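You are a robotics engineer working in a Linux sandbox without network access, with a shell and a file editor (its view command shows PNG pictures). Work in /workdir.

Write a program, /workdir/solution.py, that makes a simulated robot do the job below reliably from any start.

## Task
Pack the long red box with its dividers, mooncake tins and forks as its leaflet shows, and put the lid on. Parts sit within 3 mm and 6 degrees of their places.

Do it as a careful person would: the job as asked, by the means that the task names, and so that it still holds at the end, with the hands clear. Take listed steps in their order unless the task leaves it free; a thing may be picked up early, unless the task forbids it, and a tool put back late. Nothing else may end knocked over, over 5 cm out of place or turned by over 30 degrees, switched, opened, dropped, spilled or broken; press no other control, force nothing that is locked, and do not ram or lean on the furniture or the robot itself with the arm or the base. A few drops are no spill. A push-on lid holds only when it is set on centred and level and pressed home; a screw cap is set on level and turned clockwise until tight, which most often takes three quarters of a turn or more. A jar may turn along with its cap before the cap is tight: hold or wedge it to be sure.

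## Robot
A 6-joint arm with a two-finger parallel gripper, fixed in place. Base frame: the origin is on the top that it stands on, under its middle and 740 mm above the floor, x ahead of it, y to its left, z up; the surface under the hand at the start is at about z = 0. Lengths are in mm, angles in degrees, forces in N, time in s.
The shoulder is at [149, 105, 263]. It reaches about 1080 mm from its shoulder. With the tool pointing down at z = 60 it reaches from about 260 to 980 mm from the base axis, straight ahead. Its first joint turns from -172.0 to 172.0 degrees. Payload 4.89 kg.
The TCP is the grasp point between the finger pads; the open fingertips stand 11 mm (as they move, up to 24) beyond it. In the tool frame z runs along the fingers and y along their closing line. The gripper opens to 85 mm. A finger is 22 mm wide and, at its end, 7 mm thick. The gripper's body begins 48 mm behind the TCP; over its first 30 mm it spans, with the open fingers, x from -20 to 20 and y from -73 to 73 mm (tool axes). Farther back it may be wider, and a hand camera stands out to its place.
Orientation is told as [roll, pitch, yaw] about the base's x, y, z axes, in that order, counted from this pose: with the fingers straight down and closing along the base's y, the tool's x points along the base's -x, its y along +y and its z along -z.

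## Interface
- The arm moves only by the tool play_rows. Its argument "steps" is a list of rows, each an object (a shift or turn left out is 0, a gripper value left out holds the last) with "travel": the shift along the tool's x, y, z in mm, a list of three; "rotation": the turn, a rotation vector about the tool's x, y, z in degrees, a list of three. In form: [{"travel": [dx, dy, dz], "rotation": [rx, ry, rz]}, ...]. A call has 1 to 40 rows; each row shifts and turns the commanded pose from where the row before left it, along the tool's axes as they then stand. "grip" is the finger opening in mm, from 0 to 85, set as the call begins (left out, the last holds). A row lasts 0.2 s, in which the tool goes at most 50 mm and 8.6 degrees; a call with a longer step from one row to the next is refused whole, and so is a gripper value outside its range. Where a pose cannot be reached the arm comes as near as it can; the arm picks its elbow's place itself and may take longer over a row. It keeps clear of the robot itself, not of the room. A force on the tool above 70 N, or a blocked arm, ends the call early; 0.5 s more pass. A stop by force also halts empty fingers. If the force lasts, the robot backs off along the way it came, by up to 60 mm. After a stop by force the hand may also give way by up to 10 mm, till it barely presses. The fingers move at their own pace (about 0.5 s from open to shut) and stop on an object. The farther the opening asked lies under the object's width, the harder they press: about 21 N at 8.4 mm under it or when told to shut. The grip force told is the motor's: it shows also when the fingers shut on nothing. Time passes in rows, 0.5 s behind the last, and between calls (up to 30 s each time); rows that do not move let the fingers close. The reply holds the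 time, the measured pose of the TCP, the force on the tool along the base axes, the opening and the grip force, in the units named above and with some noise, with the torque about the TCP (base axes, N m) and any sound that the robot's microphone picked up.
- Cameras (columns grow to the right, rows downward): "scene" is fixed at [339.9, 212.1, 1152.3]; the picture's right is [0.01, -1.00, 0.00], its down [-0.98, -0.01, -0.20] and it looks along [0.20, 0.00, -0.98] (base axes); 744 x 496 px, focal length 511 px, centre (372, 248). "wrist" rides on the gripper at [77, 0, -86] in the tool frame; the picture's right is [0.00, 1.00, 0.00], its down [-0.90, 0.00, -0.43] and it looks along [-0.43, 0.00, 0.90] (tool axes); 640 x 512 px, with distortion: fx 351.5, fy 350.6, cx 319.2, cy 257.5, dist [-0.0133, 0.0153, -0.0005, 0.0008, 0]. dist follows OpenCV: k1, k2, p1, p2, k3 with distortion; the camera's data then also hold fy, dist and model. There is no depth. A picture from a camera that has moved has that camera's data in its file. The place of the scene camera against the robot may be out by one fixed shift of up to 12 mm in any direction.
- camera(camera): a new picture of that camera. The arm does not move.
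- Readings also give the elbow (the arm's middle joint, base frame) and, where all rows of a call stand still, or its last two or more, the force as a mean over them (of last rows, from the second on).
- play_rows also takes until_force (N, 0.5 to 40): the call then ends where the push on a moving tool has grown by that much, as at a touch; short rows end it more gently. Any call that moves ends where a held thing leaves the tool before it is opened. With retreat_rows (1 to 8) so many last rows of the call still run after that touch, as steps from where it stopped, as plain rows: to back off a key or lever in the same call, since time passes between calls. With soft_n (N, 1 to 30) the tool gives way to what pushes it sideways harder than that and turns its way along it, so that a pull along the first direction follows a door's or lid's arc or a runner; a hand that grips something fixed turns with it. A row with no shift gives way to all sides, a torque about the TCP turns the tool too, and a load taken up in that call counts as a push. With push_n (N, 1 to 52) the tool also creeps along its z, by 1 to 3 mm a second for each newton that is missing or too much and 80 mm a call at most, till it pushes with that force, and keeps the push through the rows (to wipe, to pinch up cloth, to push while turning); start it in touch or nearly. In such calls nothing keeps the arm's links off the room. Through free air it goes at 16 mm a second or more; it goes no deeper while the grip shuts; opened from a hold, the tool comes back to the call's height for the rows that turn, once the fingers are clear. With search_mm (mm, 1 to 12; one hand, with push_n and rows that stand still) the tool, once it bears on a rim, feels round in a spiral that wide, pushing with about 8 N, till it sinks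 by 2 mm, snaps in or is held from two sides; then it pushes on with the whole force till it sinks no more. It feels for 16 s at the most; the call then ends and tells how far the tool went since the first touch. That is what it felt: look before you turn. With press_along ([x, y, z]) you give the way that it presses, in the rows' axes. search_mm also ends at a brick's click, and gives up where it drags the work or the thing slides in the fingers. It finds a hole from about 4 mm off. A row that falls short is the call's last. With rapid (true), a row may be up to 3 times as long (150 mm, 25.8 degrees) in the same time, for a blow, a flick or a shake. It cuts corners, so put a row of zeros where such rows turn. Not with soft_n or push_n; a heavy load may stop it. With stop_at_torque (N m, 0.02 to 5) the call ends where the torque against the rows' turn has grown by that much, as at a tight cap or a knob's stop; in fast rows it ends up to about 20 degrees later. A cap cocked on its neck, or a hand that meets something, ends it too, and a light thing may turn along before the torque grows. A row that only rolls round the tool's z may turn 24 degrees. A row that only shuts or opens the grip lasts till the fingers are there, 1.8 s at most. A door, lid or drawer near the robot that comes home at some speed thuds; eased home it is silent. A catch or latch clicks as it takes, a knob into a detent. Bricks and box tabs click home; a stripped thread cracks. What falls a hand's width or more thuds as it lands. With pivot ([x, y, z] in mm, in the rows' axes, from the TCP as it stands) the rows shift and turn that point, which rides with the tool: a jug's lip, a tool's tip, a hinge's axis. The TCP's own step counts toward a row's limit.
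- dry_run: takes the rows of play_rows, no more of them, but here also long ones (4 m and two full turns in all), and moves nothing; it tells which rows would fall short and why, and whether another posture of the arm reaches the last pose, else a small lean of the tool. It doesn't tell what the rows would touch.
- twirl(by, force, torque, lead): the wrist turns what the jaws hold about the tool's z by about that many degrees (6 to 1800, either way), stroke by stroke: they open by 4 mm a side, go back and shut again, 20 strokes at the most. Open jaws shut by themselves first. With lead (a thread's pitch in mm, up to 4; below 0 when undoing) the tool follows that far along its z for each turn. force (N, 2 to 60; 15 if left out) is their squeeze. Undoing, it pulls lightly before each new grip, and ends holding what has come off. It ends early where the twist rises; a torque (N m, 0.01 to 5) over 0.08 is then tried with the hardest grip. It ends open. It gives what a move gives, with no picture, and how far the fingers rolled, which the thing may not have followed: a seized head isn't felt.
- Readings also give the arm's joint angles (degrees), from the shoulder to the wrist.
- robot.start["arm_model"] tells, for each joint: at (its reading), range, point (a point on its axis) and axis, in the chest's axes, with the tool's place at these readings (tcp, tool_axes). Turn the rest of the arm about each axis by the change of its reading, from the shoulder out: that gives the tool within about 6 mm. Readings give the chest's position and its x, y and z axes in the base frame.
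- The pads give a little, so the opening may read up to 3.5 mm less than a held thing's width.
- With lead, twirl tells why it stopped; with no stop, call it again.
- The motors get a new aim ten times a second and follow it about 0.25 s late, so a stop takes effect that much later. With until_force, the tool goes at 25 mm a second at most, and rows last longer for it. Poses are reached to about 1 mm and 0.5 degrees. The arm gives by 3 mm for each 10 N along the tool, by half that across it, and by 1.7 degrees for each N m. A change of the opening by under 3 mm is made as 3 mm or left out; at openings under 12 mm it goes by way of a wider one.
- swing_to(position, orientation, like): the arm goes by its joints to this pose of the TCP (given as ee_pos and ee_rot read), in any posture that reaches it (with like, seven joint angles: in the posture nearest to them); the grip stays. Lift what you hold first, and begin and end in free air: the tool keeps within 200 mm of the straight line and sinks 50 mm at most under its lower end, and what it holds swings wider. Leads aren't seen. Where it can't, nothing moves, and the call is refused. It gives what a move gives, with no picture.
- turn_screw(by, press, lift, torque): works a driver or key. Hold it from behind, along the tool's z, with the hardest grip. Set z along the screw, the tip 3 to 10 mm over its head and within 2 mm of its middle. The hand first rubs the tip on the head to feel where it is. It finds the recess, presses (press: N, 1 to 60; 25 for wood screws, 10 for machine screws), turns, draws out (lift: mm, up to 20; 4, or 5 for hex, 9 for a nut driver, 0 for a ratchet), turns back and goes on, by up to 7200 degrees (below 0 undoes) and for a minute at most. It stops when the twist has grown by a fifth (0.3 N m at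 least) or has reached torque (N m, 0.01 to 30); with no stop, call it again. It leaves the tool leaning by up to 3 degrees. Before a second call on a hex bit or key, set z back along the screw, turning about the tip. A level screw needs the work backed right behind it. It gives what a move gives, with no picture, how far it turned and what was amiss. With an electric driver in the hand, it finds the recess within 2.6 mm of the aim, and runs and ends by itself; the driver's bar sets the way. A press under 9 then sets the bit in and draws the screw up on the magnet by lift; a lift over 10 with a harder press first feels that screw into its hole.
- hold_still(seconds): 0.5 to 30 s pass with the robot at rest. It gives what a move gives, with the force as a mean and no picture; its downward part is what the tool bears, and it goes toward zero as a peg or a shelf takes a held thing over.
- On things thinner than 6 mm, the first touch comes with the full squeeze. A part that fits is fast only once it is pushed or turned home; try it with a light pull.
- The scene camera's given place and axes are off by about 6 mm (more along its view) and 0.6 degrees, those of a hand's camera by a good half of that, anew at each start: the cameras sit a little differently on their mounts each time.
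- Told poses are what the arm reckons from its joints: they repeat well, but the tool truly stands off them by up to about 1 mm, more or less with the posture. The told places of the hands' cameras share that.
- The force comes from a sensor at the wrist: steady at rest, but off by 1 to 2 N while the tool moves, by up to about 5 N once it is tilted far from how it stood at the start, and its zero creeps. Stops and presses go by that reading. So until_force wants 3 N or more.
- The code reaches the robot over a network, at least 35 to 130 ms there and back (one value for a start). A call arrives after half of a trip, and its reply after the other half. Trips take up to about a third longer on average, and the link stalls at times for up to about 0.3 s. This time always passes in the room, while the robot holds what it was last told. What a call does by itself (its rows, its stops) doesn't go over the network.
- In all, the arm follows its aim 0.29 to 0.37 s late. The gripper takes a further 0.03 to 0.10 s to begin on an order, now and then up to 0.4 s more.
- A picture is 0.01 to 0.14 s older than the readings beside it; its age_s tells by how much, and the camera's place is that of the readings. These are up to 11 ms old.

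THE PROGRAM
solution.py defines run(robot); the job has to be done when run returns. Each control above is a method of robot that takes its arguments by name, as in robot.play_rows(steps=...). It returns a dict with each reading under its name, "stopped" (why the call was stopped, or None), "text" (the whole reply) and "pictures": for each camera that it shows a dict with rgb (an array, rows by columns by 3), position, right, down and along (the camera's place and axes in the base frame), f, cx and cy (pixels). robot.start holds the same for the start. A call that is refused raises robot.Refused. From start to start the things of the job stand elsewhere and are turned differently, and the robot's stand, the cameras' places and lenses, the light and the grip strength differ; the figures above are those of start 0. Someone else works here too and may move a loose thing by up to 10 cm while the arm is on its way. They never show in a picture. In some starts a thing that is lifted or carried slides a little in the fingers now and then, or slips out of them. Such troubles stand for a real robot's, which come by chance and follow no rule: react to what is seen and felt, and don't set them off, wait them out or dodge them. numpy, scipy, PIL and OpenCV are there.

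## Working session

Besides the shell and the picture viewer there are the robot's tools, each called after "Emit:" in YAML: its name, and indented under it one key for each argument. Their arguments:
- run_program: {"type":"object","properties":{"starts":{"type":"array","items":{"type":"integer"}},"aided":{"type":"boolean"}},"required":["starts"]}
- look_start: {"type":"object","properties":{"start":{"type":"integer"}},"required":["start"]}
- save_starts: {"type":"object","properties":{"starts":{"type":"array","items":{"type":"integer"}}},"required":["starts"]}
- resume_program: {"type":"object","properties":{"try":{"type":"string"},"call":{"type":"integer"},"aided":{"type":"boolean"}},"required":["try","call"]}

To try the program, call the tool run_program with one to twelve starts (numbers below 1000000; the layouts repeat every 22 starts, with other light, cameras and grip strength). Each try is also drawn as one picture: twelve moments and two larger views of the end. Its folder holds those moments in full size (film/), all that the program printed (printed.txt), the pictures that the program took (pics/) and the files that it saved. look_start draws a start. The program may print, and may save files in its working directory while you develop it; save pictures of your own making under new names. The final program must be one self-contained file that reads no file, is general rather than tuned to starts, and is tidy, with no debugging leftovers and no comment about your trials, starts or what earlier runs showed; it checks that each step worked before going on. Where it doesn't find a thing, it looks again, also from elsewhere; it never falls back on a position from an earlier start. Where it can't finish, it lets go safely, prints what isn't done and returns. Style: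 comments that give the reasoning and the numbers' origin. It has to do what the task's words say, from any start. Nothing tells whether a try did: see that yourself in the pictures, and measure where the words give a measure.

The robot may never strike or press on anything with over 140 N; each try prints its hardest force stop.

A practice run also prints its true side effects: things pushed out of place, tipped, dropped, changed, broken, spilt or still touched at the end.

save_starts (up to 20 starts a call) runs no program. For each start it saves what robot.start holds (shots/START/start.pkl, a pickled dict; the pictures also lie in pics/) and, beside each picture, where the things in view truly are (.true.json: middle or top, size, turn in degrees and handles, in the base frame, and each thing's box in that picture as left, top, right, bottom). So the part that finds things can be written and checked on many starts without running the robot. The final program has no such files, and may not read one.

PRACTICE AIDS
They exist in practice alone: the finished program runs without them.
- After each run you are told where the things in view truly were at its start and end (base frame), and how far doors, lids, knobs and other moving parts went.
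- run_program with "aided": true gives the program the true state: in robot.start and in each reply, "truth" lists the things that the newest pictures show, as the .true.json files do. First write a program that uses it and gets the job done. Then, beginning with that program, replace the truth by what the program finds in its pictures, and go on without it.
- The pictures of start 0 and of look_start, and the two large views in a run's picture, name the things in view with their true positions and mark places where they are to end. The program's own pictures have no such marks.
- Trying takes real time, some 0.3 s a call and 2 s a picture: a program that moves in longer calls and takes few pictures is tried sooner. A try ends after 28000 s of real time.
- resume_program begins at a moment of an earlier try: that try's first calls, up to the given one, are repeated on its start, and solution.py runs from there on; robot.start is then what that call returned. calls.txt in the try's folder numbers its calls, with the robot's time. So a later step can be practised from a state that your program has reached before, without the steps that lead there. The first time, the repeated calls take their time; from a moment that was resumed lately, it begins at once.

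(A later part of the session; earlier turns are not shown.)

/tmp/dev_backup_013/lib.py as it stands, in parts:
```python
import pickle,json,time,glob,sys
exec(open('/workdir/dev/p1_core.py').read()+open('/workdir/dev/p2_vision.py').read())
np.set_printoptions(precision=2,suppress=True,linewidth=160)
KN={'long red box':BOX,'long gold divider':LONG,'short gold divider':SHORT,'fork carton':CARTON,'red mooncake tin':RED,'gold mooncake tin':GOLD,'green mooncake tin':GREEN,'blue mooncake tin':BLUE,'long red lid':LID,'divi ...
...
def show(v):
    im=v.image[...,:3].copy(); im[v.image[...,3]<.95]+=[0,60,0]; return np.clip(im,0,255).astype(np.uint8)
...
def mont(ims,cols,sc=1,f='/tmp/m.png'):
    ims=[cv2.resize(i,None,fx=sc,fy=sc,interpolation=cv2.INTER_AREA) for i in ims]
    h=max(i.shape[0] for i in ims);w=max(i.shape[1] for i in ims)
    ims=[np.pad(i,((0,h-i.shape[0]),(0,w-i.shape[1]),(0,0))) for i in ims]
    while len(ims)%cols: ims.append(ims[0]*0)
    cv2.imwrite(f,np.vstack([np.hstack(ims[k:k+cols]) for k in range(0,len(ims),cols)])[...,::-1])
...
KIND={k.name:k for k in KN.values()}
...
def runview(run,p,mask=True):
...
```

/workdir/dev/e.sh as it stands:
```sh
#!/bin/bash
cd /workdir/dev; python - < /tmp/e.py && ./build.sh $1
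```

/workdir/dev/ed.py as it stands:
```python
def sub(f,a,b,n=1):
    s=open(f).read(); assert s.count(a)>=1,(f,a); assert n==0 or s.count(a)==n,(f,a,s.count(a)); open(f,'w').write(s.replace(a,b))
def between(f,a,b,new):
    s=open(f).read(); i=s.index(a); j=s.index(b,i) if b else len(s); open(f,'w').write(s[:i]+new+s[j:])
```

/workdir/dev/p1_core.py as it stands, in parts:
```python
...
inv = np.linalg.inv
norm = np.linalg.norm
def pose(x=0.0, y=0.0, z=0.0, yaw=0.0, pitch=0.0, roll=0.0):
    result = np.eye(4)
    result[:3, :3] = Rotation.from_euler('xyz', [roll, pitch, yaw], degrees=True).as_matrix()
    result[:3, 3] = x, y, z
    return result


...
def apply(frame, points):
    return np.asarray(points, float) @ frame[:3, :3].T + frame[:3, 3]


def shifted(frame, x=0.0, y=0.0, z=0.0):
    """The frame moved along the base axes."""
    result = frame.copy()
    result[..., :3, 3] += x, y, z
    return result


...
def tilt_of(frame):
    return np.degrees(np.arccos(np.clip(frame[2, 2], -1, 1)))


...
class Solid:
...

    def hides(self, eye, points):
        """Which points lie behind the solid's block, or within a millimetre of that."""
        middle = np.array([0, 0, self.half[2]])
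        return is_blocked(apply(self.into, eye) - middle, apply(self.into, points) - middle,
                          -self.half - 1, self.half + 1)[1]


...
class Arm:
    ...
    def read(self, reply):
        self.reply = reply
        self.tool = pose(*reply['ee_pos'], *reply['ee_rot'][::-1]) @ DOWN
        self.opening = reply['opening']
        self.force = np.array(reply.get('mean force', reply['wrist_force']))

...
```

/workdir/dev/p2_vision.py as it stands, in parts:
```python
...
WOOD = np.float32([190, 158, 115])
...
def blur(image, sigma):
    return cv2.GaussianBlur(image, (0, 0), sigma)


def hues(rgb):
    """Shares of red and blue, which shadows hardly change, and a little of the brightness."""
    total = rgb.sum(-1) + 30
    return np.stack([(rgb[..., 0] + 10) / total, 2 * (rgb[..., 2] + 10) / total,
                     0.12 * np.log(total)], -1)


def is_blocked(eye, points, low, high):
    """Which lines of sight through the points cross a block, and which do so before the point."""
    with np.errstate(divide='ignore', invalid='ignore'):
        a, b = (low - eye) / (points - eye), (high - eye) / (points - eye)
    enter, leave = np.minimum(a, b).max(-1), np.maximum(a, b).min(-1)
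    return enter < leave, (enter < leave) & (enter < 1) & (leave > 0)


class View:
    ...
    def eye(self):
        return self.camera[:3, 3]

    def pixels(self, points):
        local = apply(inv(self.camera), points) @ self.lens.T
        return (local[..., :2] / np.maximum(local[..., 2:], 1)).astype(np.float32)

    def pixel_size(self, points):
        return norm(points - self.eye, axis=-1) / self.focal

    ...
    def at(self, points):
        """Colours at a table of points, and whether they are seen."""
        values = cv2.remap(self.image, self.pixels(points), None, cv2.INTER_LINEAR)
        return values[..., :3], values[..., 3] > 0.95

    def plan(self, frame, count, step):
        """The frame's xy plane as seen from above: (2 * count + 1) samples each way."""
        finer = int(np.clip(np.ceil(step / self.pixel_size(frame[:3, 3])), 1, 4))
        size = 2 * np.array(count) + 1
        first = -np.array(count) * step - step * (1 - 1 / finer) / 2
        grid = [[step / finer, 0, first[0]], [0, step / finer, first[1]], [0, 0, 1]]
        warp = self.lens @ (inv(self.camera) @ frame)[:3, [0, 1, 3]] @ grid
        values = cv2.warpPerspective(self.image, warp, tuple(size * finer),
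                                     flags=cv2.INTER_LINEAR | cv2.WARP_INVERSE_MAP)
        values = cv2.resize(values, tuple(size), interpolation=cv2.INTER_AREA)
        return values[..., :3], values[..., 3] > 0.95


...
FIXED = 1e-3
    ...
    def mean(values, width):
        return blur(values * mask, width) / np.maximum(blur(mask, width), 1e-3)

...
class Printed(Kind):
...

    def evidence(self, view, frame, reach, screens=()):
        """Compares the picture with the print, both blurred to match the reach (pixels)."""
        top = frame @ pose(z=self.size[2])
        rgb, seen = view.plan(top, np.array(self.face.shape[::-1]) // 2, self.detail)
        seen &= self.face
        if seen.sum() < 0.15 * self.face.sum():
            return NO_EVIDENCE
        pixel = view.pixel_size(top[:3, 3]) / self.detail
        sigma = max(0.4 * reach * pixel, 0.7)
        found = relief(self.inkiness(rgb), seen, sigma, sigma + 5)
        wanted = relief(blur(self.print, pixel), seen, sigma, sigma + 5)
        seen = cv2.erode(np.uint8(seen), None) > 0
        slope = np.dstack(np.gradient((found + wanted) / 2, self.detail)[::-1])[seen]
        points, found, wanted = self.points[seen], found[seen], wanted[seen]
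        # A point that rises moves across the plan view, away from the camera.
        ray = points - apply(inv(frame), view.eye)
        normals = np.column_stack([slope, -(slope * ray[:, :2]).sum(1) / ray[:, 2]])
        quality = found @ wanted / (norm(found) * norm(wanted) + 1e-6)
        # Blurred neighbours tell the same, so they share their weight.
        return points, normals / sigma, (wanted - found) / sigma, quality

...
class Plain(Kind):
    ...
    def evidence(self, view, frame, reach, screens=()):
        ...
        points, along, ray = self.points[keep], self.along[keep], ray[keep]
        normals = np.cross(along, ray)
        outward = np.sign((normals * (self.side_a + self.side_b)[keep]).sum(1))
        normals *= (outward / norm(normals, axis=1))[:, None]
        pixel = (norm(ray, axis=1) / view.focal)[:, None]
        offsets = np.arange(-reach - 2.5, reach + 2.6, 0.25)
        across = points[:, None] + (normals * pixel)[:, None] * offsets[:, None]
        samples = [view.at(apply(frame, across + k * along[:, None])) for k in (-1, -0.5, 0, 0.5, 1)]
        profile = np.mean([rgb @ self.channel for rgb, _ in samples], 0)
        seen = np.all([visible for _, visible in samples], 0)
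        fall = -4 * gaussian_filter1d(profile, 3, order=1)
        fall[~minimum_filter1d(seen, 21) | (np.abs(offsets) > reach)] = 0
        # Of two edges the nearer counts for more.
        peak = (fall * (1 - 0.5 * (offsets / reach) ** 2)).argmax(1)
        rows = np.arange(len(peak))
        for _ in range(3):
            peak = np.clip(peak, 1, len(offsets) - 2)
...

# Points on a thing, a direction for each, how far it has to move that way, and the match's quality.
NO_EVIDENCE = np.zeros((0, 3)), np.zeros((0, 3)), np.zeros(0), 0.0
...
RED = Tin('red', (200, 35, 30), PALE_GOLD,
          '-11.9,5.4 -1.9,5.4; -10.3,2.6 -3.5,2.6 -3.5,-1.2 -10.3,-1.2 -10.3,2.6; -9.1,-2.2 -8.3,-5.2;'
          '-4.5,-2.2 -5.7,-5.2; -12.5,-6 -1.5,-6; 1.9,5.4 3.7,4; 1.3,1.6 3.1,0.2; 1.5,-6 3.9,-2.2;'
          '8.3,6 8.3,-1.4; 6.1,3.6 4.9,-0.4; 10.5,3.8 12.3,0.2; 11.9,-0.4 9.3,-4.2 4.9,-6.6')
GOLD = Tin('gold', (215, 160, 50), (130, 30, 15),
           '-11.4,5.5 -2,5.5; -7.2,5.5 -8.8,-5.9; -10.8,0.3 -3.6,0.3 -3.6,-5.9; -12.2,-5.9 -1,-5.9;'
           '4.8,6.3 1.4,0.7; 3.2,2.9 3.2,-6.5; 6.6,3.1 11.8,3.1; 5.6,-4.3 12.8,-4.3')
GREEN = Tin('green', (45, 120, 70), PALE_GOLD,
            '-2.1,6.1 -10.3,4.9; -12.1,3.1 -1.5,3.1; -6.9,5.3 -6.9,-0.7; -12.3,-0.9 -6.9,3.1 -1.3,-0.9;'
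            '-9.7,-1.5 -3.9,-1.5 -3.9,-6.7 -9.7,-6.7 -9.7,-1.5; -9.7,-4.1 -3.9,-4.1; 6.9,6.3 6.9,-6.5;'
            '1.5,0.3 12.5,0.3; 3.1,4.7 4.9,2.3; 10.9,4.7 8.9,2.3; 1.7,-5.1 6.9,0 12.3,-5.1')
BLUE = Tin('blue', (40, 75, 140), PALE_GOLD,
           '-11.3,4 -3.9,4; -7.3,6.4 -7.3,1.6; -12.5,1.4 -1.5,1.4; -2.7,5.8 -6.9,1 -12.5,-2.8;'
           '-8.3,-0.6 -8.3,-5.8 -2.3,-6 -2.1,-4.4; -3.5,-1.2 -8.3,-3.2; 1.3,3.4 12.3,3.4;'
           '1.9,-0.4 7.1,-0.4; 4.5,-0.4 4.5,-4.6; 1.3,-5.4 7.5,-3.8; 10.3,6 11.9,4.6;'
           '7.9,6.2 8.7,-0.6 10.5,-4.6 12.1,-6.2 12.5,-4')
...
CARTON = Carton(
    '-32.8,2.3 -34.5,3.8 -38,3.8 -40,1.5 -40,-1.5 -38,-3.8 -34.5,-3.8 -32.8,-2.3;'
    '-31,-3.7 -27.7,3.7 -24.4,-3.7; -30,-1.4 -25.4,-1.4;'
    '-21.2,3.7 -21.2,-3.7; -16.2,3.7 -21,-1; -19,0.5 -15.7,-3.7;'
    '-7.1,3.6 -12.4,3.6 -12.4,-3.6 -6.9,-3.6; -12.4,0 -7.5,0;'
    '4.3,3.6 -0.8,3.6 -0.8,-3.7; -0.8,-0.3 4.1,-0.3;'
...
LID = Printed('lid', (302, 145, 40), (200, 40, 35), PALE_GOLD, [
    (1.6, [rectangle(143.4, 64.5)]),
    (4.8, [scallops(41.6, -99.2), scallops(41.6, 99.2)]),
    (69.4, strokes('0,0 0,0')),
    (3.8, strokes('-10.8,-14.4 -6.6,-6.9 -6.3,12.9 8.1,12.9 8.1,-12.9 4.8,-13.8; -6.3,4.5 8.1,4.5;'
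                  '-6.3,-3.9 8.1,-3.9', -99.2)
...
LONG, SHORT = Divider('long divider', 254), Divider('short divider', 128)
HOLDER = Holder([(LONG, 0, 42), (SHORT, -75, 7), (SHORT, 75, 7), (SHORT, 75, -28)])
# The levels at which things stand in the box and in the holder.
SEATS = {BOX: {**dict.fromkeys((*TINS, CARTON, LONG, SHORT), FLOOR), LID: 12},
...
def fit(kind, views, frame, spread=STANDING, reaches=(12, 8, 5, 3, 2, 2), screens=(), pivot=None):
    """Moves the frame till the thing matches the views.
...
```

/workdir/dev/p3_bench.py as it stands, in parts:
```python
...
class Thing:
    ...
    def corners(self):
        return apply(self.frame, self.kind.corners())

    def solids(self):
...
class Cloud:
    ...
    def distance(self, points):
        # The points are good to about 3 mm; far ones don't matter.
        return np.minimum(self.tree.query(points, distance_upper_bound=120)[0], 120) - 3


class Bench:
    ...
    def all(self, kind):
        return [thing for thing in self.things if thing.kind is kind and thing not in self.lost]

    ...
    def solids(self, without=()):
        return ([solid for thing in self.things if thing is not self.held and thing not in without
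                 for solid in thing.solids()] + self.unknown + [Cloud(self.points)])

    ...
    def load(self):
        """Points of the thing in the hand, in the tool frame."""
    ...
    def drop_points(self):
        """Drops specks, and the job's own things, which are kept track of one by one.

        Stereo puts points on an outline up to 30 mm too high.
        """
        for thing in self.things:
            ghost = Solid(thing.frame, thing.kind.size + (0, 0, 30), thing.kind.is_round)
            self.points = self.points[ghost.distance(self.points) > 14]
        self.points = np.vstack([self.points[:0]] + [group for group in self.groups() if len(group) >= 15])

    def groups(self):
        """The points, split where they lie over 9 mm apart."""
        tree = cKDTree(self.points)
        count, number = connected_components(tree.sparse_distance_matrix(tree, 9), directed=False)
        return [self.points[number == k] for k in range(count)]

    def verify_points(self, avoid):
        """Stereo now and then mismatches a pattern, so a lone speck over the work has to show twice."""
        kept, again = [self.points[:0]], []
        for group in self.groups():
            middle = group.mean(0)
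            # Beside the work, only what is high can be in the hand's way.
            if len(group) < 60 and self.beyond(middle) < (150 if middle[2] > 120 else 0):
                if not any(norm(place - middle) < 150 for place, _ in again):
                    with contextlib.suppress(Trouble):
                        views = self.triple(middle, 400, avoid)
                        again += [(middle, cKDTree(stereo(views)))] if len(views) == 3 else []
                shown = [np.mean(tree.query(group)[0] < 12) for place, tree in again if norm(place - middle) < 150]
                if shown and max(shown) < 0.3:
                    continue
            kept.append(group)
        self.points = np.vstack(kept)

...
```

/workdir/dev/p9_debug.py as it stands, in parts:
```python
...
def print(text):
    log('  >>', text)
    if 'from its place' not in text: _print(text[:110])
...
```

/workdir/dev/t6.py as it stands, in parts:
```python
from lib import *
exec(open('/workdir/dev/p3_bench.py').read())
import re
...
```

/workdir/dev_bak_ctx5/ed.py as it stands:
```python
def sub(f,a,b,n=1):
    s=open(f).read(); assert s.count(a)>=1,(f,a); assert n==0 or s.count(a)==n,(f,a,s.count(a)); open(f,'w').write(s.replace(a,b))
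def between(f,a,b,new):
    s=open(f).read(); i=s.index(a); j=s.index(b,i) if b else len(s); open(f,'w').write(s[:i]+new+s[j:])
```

View /tmp/m.png

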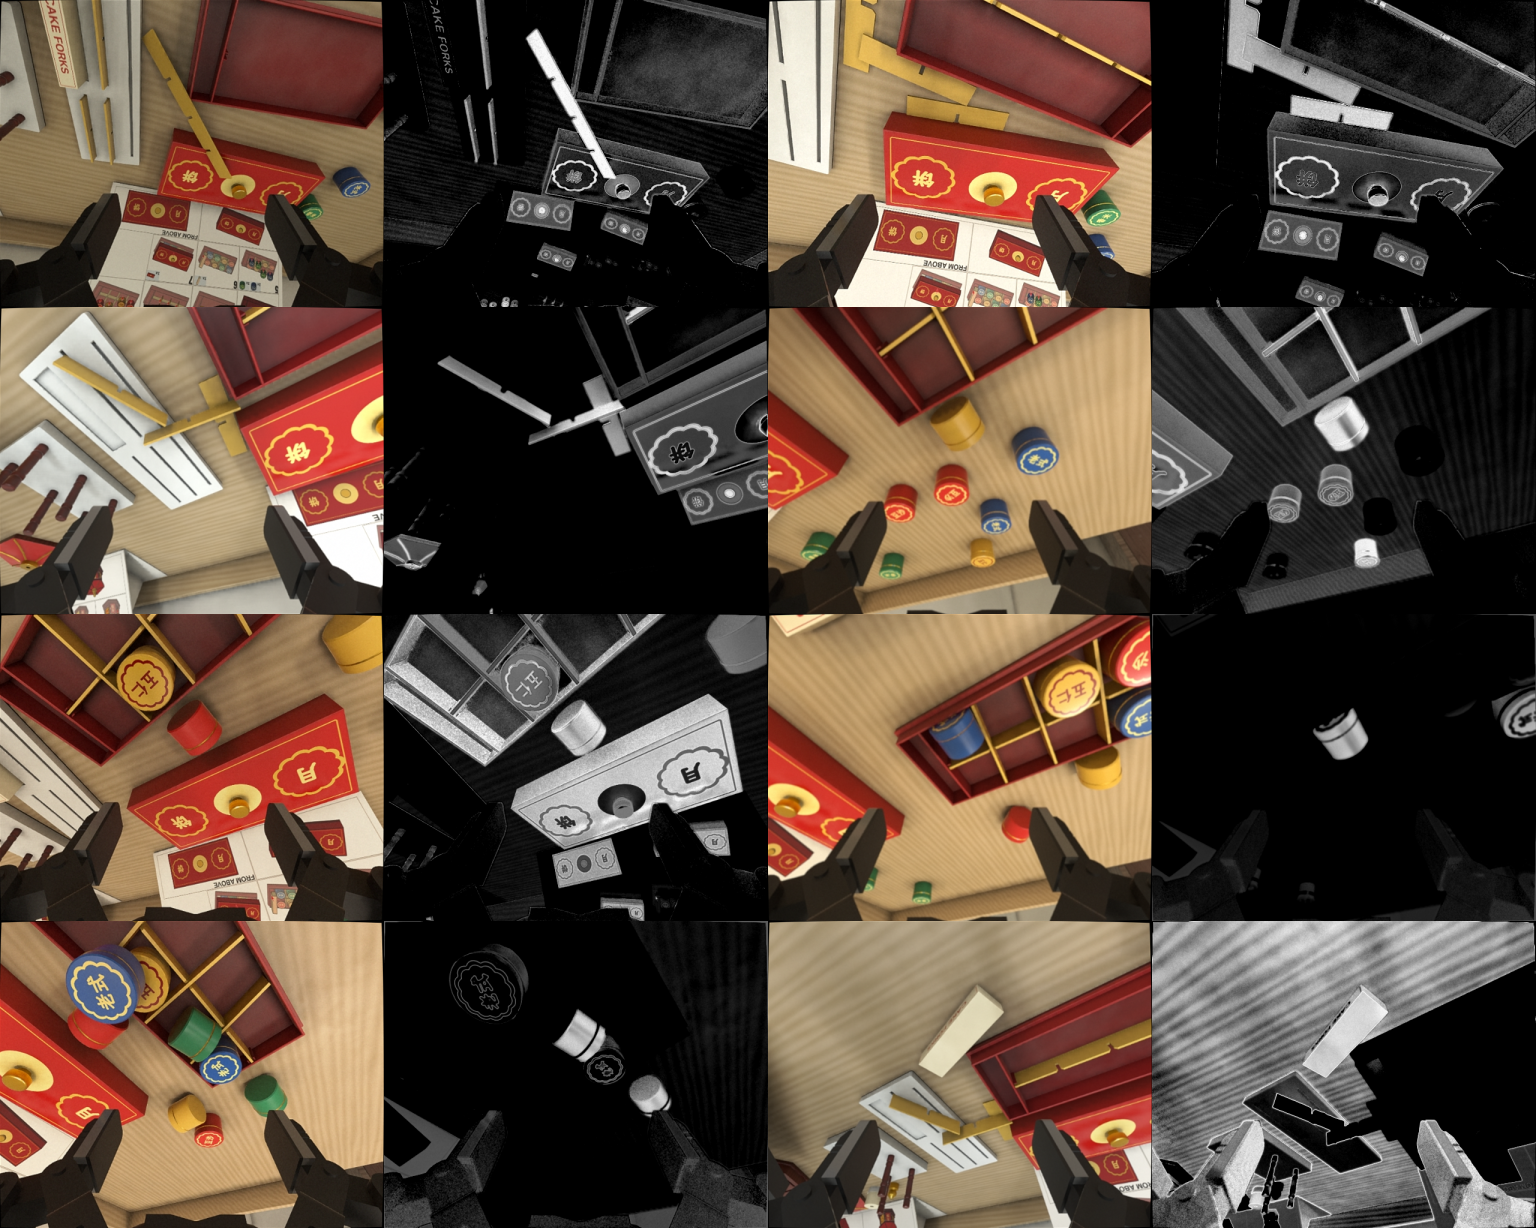

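```bash
cd /workdir/dev; cat > /tmp/e.py <<'E'
from ed import *
sub('p2_vision.py',"""    def evidence(self, view, frame, reach, screens=()):
        \"\"\"Looks for the outline""","""    def shine(self, rgb):
        return rgb @ self.channel

    def evidence(self, view, frame, reach, screens=()):
        \"\"\"Looks for the outline""")
sub('p2_vision.py',"profile = np.mean([rgb @ self.channel for rgb, _ in samples], 0)","profile = np.mean([self.shine(rgb) for rgb, _ in samples], 0)")
sub('p1_core.py','''    def hides(self, eye, points):
        """Which points lie behind the solid's block, or within a millimetre of that."""
        middle = np.array([0, 0, self.half[2]])
        return is_blocked(apply(self.into, eye) - middle, apply(self.into, points) - middle,
                          -self.half - 1, self.half + 1)[1]
''','''    def hides(self, eye, points, or_backs=False):
        """Which points lie behind the solid's block (or else before it), to within a millimetre."""
        middle = np.array([0, 0, self.half[2]])
        return is_blocked(apply(self.into, eye) - middle, apply(self.into, points) - middle,
                          -self.half - 1, self.half + 1)[not or_backs]
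''')
sub('p2_vision.py','''    def plan(self, frame, count, step):''','''    def balance(self):
        """Takes out the light's colour and strength, going by the table's wood."""
        rgb = self.image[::4, ::4, :3][self.image[::4, ::4, 3] > 0.95]
        wood = rgb[(norm((hues(rgb) - hues(WOOD))[:, :2], axis=1) < 0.08) & (rgb.sum(1) > 150)]
        if len(wood) > 500:
            self.image[..., :3] *= WOOD / np.median(wood, 0)
        return self

    def plan(self, frame, count, step):''')
sub('p2_vision.py','''# Points on a thing, a direction for each''','''class Fallen(Plain):
    """A part that may lie any way up.  It is measured in several views, by where its colour ends."""

    def __init__(self, kind, channel, marks, blocks=None):
        """channel weighs the hues; marks holds short lines (middle, half of its run, the face's
        normal) across a print, seam or notch that tells the top from the bottom."""
        super().__init__(kind.name, kind.size, kind.colour, channel, blocks)
        self.is_round, self.marks = kind.is_round, np.array(marks, float)
        if self.is_round:
            # A prism of 36 faces is within 0.1 mm of the tin.
            radius, height = self.size[0] / 2, self.size[2]
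            turns = [pose(yaw=angle)[:3, :3] for angle in range(0, 360, 10)]
            edges = ([[(radius, 0, z), (0, 1, 0), (1, 0, 0), (0, 0, np.sign(z - 1))] for z in (0, height)]
                     + [[(radius, 0, z), (0, 0, 1.5), pose(yaw=5)[:3, 0], pose(yaw=-5)[:3, 0]]
                        for z in np.linspace(4, height - 4, 9)])
            self.points, self.along, self.side_a, self.side_b = np.vstack(
                [edges @ turn.T for turn in turns]).transpose(1, 0, 2)
            self.owner = np.zeros(len(self.points))

    def shine(self, rgb):
        """0 for the wood and 100 for the part's own colour."""
        own = (hues(self.colour) - hues(WOOD)) @ self.channel
        return np.minimum(100 * ((hues(rgb) - hues(WOOD)) @ self.channel) / own, 100)

    def lumps(self, views, centre, others):
        """Clumps of points round the centre that have the part's colour from all sides, largest first.

        A view has no say where a known thing is in the way, or lends its own like colour.
        """
        side = np.arange(-200, 201, 4)
        points = np.stack(np.meshgrid(centre[0] + side, centre[1] + side, np.arange(2, 110, 4)), -1)
        votes = np.array([seen * np.sign(self.shine(rgb) - 50) for rgb, seen
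                          in (view.at(points.reshape(len(side), -1, 3)) for view in views)]).reshape(len(views), -1)
        likely = (votes > 0).sum(0) >= 2
        points, votes = points.reshape(-1, 3)[likely], votes[:, likely]
        for other in others:
            for solid in other.solids():
                votes[:, solid.distance(points) < 1] = 0
                for vote, view in zip(votes, views):
                    vote[solid.hides(view.eye, points, self.shine(other.kind.colour) > 60 and solid.half[2] > 3)] = 0
        points = points[((votes > 0).sum(0) - 2 * (votes < 0).sum(0)) >= 2]
        return sorted((lump for lump in clumps(points, 7) if len(lump) > 25), key=len, reverse=True)

    def guesses(self, lump):
        """Frames that fill the lump, in enough attitudes for one of them to be near."""
        own = self.blocks[0].mean(0)
        if self.is_round:
            turns = [pose(yaw=yaw, pitch=pitch) for pitch, step in ((0, 360), (45, 60), (90, 30))
                     for yaw in range(0, 180 if pitch == 90 else 360, step)]
            return [shifted(turn, *lump.mean(0)) @ pose(*-own) for turn in turns]
        axis = np.linalg.svd(lump - lump.mean(0), full_matrices=False)[2][0]
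        turn = pose(*lump.mean(0), np.degrees(np.arctan2(axis[1], axis[0])), -np.degrees(np.arcsin(axis[2])))
        # Part of it may be hidden, so either end of the lump may be the true one.
        ends = np.percentile(apply(inv(turn), lump)[:, 0], (1, 99)) + self.size[0] * np.array([0.5, -0.5])
        return [turn @ pose(x, roll=roll) @ pose(*-own) for x in ends for roll in range(0, 180, 30)]

    def marked(self, views, frame, screens):
        """How strongly the marks show."""
        middles, runs, normals = self.marks.transpose(1, 0, 2)
        lines = apply(frame, middles[:, None] + runs[:, None] * np.linspace(-1, 1, 17)[:, None])
        contrasts = []
        for view in views:
            rgb, seen = view.at(lines)
            sight = apply(inv(frame), view.eye) - middles
            shown = seen.all(1) & ((sight * normals).sum(1) > 0.3 * norm(sight, axis=1))
            for solid in screens:
                shown &= ~solid.hides(view.eye, lines[:, 8])
            contrasts += list(norm(np.ptp(hues(rgb[shown]), axis=1), axis=1))
        return np.median(contrasts) if contrasts else 0

    def find(self, views, centre, others):
        """The part's frame near the centre and the quality of the match; others are the known things."""
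        screens = [solid for other in others for solid in other.solids()]
        loose = 15, 15, 15, 25, 25, FIXED if self.is_round else 25
        pivot = self.blocks[0].mean(0)
        found = [fit(self, views, guess, loose, (16, 12, 8, 5), pivot=pivot)
                 for lump in self.lumps(views, centre, others)[:3] for guess in self.guesses(lump)]
        found = [fit(self, views, frame, loose, (8, 5, 3, 2), screens, pivot)
                 for frame, _, _ in sorted(found, key=lambda each: -each[1])[:4]]
        frame, quality, _ = max(found, key=lambda each: each[1], default=(np.eye(4), 0, None))
        # The outline is the same upside down.
        flipped = frame @ pose(*2 * pivot * (0, 1, 1), roll=180) @ pose(y=0)
        return max((frame, flipped), key=lambda each: self.marked(views, each, screens)), quality


def clumps(points, apart):
    """The points, split where they lie more than so far apart."""
    tree = cKDTree(points)
    count, number = connected_components(tree.sparse_distance_matrix(tree, apart), directed=False)
    return [points[number == k] for k in range(count)]


# Points on a thing, a direction for each''')
sub('p2_vision.py','''# The levels at which things stand''','''# A tin has a seam 10 mm under its top.  The long divider is notched from above, the short from below.
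SEAM = [[(0, 0, 32) + 25.5 * turn[:3, 0], (0, 0, 4), turn[:3, 0]] for turn in (pose(yaw=a) for a in range(0, 360, 20))]
FALLEN = {RED: Fallen(RED, (2, 0.5, 0), SEAM), GOLD: Fallen(GOLD, (-1, -1, 0), SEAM),
          GREEN: Fallen(GREEN, (-2, -0.5, 0), SEAM), BLUE: Fallen(BLUE, (-1, 0.5, 0), SEAM),
          LONG: Fallen(LONG, (-1, -1, 0), [[(x, 1.5 * y, 21), (7, 0, 0), (0, y, 0)]
                                           for x in (-64.5, 0, 64.5) for y in (-1, 1)]),
          SHORT: Fallen(SHORT, (-1, -1, 0), [[(0, 1.5 * y, 5), (7, 0, 0), (0, y, 0)] for y in (-1, 1)]),
          # Only the carton's lit side stands out from the wood.
          CARTON: Fallen(CARTON, (0, 0.2, 1), [[(x, 0, 38), (8, 0, 0), (0, 0, 1)] for x in (-30, -15, 0, 15, 30)],
                         [[(-61, 11, 0), (61, 12, 38)]])}
# The levels at which things stand''')
between('p3_bench.py','    def groups(self)','    def verify_points','')
sub('p3_bench.py','[group for group in self.groups() if len(group) >= 15]','[group for group in clumps(self.points, 9) if len(group) >= 15]')
sub('p3_bench.py','for group in self.groups():','for group in clumps(self.points, 9):')
E
./e.sh; cat > fd.py <<'E'
# fallen-part estimator on the collected drops: fd.py [kind substring] ; picture of results in /tmp/m.png
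from lib import *
exec(open('/workdir/dev/p3_bench.py').read())
sel=sys.argv[1] if len(sys.argv)>1 else ''; ims=[]
for f in sorted(glob.glob('/workdir/runs/02[45]_*/drops.pkl')):
    run=f.split('/')[-2]; D=pickle.load(open(f,'rb'))
    for d in D:
        k=KIND[d['kind']]
        if k is LID or sel not in d['kind']+run+f"p{d['pics'][0]}": continue
        vs=[runview(run,p) for p in d['pics']]; s=vs[0][1]; views=[v.balance() for v,_ in vs]
        dropped=[e['index'] for e in D if e['pics'][0]<=d['pics'][0]]
        others=[Thing(kk,ff) for i,(kk,ff) in enumerate(s['things']) if i not in dropped and norm(ff[:2,3]-d['at'][:2,3])<400]
        t0=time.time(); fr,q=FALLEN[k].find(views,d['at'][:3,3],others)
        c=apply(fr,k.size*[0,0,.5]); tr=min((t for t in vs[-1][1]['truth'] if KN.get(t['name']) is k),key=lambda t:norm(np.array(t['centre'])-d['truth']['centre']),default=d['truth'])
        scr=[x for o in others for x in o.solids()]; pv=FALLEN[k].blocks[0].mean(0)
        m=[FALLEN[k].marked(views,x,scr) for x in (fr,fr@pose(*2*pv*(0,1,1),roll=180))]
        print(run[4:],d['pics'][0],k,f'q={q:.2f} err',(c-tr['centre']).round(),f"tilt {tilt_of(fr):.0f}/{tr['tilt']} marks {m[0]:.2f} {m[1]:.2f} {time.time()-t0:.0f}s",flush=True)
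        v=views[1]; im=show(v); cs=k.corners(); Q=np.int32(v.pixels(apply(fr,cs))*16)
        cv2.polylines(im,[Q[1::2].copy()],True,(0,255,255),1,cv2.LINE_AA,4); cv2.polylines(im,[Q[0::2].copy()],True,(255,0,255),1,cv2.LINE_AA,4)
        q0=v.pixels(np.array(tr['centre'],float)); r=int((50+k.size[0]*.4)/v.pixel_size(np.array(tr['centre'],float)))
        im=cv2.resize(cv2.getRectSubPix(im,(2*r,2*r),tuple(map(float,q0))),(260,260),interpolation=cv2.INTER_CUBIC); cv2.putText(im,f"{run[9:]} p{d['pics'][0]}",(3,14),0,.5,(0,255,255),1); ims.append(im)
mont(ims,6)
E
python fd.py
```

```text
2013 ../solution.py
start1 59 gold tin q=0.61 err [ 1. -1.  1.] tilt 87/90 marks 0.07 0.01 3s
start1 70 red tin q=0.51 err [1. 1. 0.] tilt 88/90 marks 0.07 0.02 3s
start1 85 blue tin q=0.60 err [ 2. -1.  2.] tilt 90/90 marks 0.24 0.01 2s
start1 92 green tin q=0.70 err [ 1. -1.  0.] tilt 5/4 marks 0.13 0.02 3s
start12 50 gold tin q=0.66 err [-0.  1.  0.] tilt 89/90 marks 0.17 0.02 5s
start12 57 red tin q=0.74 err [-0.  1.  0.] tilt 88/90 marks 0.10 0.02 5s
start12 64 red tin q=0.77 err [-1.  2. -0.] tilt 2/0 marks 0.11 0.03 5s
start12 75 blue tin q=0.79 err [-1.  2.  0.] tilt 1/0 marks 0.23 0.03 2s
start12 82 green tin q=0.57 err [-1.  2. -2.] tilt 87/90 marks 0.23 0.02 2s
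start12 89 green tin q=0.76 err [-1.  2.  2.] tilt 89/90 marks 0.24 0.02 2s
start12 96 fork carton q=0.42 err [149.  95.  58.] tilt 55/0 marks 0.00 0.00 6s
start3 40 short divider q=0.00 err [-382.  -12.  -13.] tilt 0/0 marks 0.00 0.00 0s
start3 47 short divider q=0.93 err [-1.  1.  2.] tilt 1/0 marks 0.18 0.04 5s
start3 54 short divider q=0.83 err [ 51.   4. -20.] tilt 87/7 marks 0.15 0.02 5s
start3 61 fork carton q=0.95 err [-1.  1. 23.] tilt 90/90 marks 0.01 0.00 4s
start35 40 long divider q=0.73 err [ 1.  0. -1.] tilt 118/125 marks 0.20 0.02 8s
start35 47 short divider q=0.54 err [ 1.  2. -1.] tilt 110/111 marks 0.17 0.02 5s
start35 54 short divider q=0.64 err [-90.  35.  -7.] tilt 116/99 marks 0.30 0.01 5s
start35 61 short divider q=0.46 err [44. 34.  4.] tilt 61/90 marks 0.22 0.02 5s
start35 68 fork carton q=0.36 err [ 97.  81. -49.] tilt 91/0 marks 0.09 0.00 7s
start37 39 short divider q=0.30 err [ 157. -199.   22.] tilt 51/0 marks 0.00 0.00 3s
start37 46 short divider q=0.64 err [ 1. -0.  0.] tilt 28/27 marks 0.19 0.03 5s
start37 53 short divider q=0.66 err [  3. 119.  20.] tilt 178/90 marks 0.29 0.04 5s
start37 60 fork carton q=0.60 err [-1. -8. -2.] tilt 45/17 marks 0.04 0.00 5s
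start8 62 gold tin q=0.88 err [125. -62. -31.] tilt 2/4 marks 0.03 0.02 3s
start8 69 red tin q=0.61 err [-1.  0.  1.] tilt 1/0 marks 0.13 0.03 5s
start8 76 red tin q=0.35 err [-118.  164.   18.] tilt 41/0 marks 0.31 0.03 4s
start8 83 blue tin q=0.80 err [-0. -1.  1.] tilt 39/38 marks 0.36 0.04 2s
start8 96 green tin q=0.52 err [-4. -0.  4.] tilt 14/0 marks 0.16 0.14 2s
start8 103 fork carton q=0.61 err [0. 0. 1.] tilt 65/11 marks 0.06 0.00 6s
```

```bash
cd /workdir/dev; cat > /tmp/e.py <<'E'
from ed import *
between('p2_vision.py',"        points = np.stack(np.meshgrid(centre[0] + side","        likely = (votes > 0)","""        points = np.stack(np.meshgrid(centre[0] + side, centre[1] + side, np.arange(2, 110, 4)), -1)
        votes = []
        for view in views:
            # Widened by 2 pixels, a divider on its edge doesn't fall between the points.
            coloured = cv2.dilate(np.float32(blur(self.shine(view.image[..., :3]), 1) > 50), np.ones((5, 5)))
            votes.append(cv2.remap((2 * coloured - 1) * (view.image[..., 3] > 0.95),
                                   view.pixels(points.reshape(len(side), -1, 3)), None, cv2.INTER_NEAREST).ravel())
        votes = np.array(votes)
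""")
sub('p2_vision.py',"""        # The outline is the same upside down.
        flipped = frame @ pose(*2 * pivot * (0, 1, 1), roll=180) @ pose(y=0)
        return max((frame, flipped), key=lambda each: self.marked(views, each, screens)), quality
""","""        # The outline is the same upside down, and from either side.
        frame = frame @ pose(*pivot, yaw=180 * (frame[2, 1] < 0)) @ pose(*-pivot)
        flipped = frame @ pose(*pivot, pitch=180) @ pose(*-pivot)
        return max((frame, flipped), key=lambda each: self.marked(views, each, screens)), quality
""")
sub('fd.py',"        dropped=[e['index'] for e in D if e['pics'][0]<=d['pics'][0]]\n","")
sub('fd.py',"Thing(kk,ff) for i,(kk,ff) in enumerate(s['things']) if i not in dropped and","Thing(kk,known.get(i,ff)) for i,(kk,ff) in enumerate(s['things']) if i!=d['index'] and")
sub('fd.py',"D=pickle.load(open(f,'rb'))","D=pickle.load(open(f,'rb')); known={}")
sub('fd.py',"        scr=[x","        if norm(c-tr['centre'])<5: known[d['index']]=fr\n        scr=[x")
sub('fd.py',"fr@pose(*2*pv*(0,1,1),roll=180)","fr@pose(*pv,pitch=180)@pose(*-pv)")
sub('fd.py',"if k is LID or","if k is LID or k is CARTON and d['truth']['tilt']<45 or")
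sub('fd.py',"        print(run[4:]","        if norm(c-tr['centre'])>2.9 or q<.5 or abs(tilt_of(fr)-tr['tilt'])>4 or m[0]<2.5*m[1]: print(run[4:]")
E
./e.sh; python fd.py
```

```text
2019 ../solution.py
start3 54 short divider q=0.84 err [ 51.   4. -21.] tilt 88/7 marks 0.14 0.01 5s
start35 40 long divider q=0.73 err [ 1.  0. -1.] tilt 118/125 marks 0.20 0.02 9s
start35 47 short divider q=0.59 err [  8.   1. -15.] tilt 33/111 marks 0.02 0.02 5s
start35 54 short divider q=0.68 err [-90.  35.  -7.] tilt 64/99 marks 0.01 0.00 6s
start35 61 short divider q=0.80 err [1. 1. 0.] tilt 95/90 marks 0.27 0.02 6s
start37 53 short divider q=0.66 err [  3. 119.  20.] tilt 178/90 marks 0.29 0.04 5s
start8 62 gold tin q=0.88 err [125. -62. -32.] tilt 2/4 marks 0.04 0.02 5s
start8 76 red tin q=0.31 err [-61. 177.  22.] tilt 42/0 marks 0.25 0.03 5s
```

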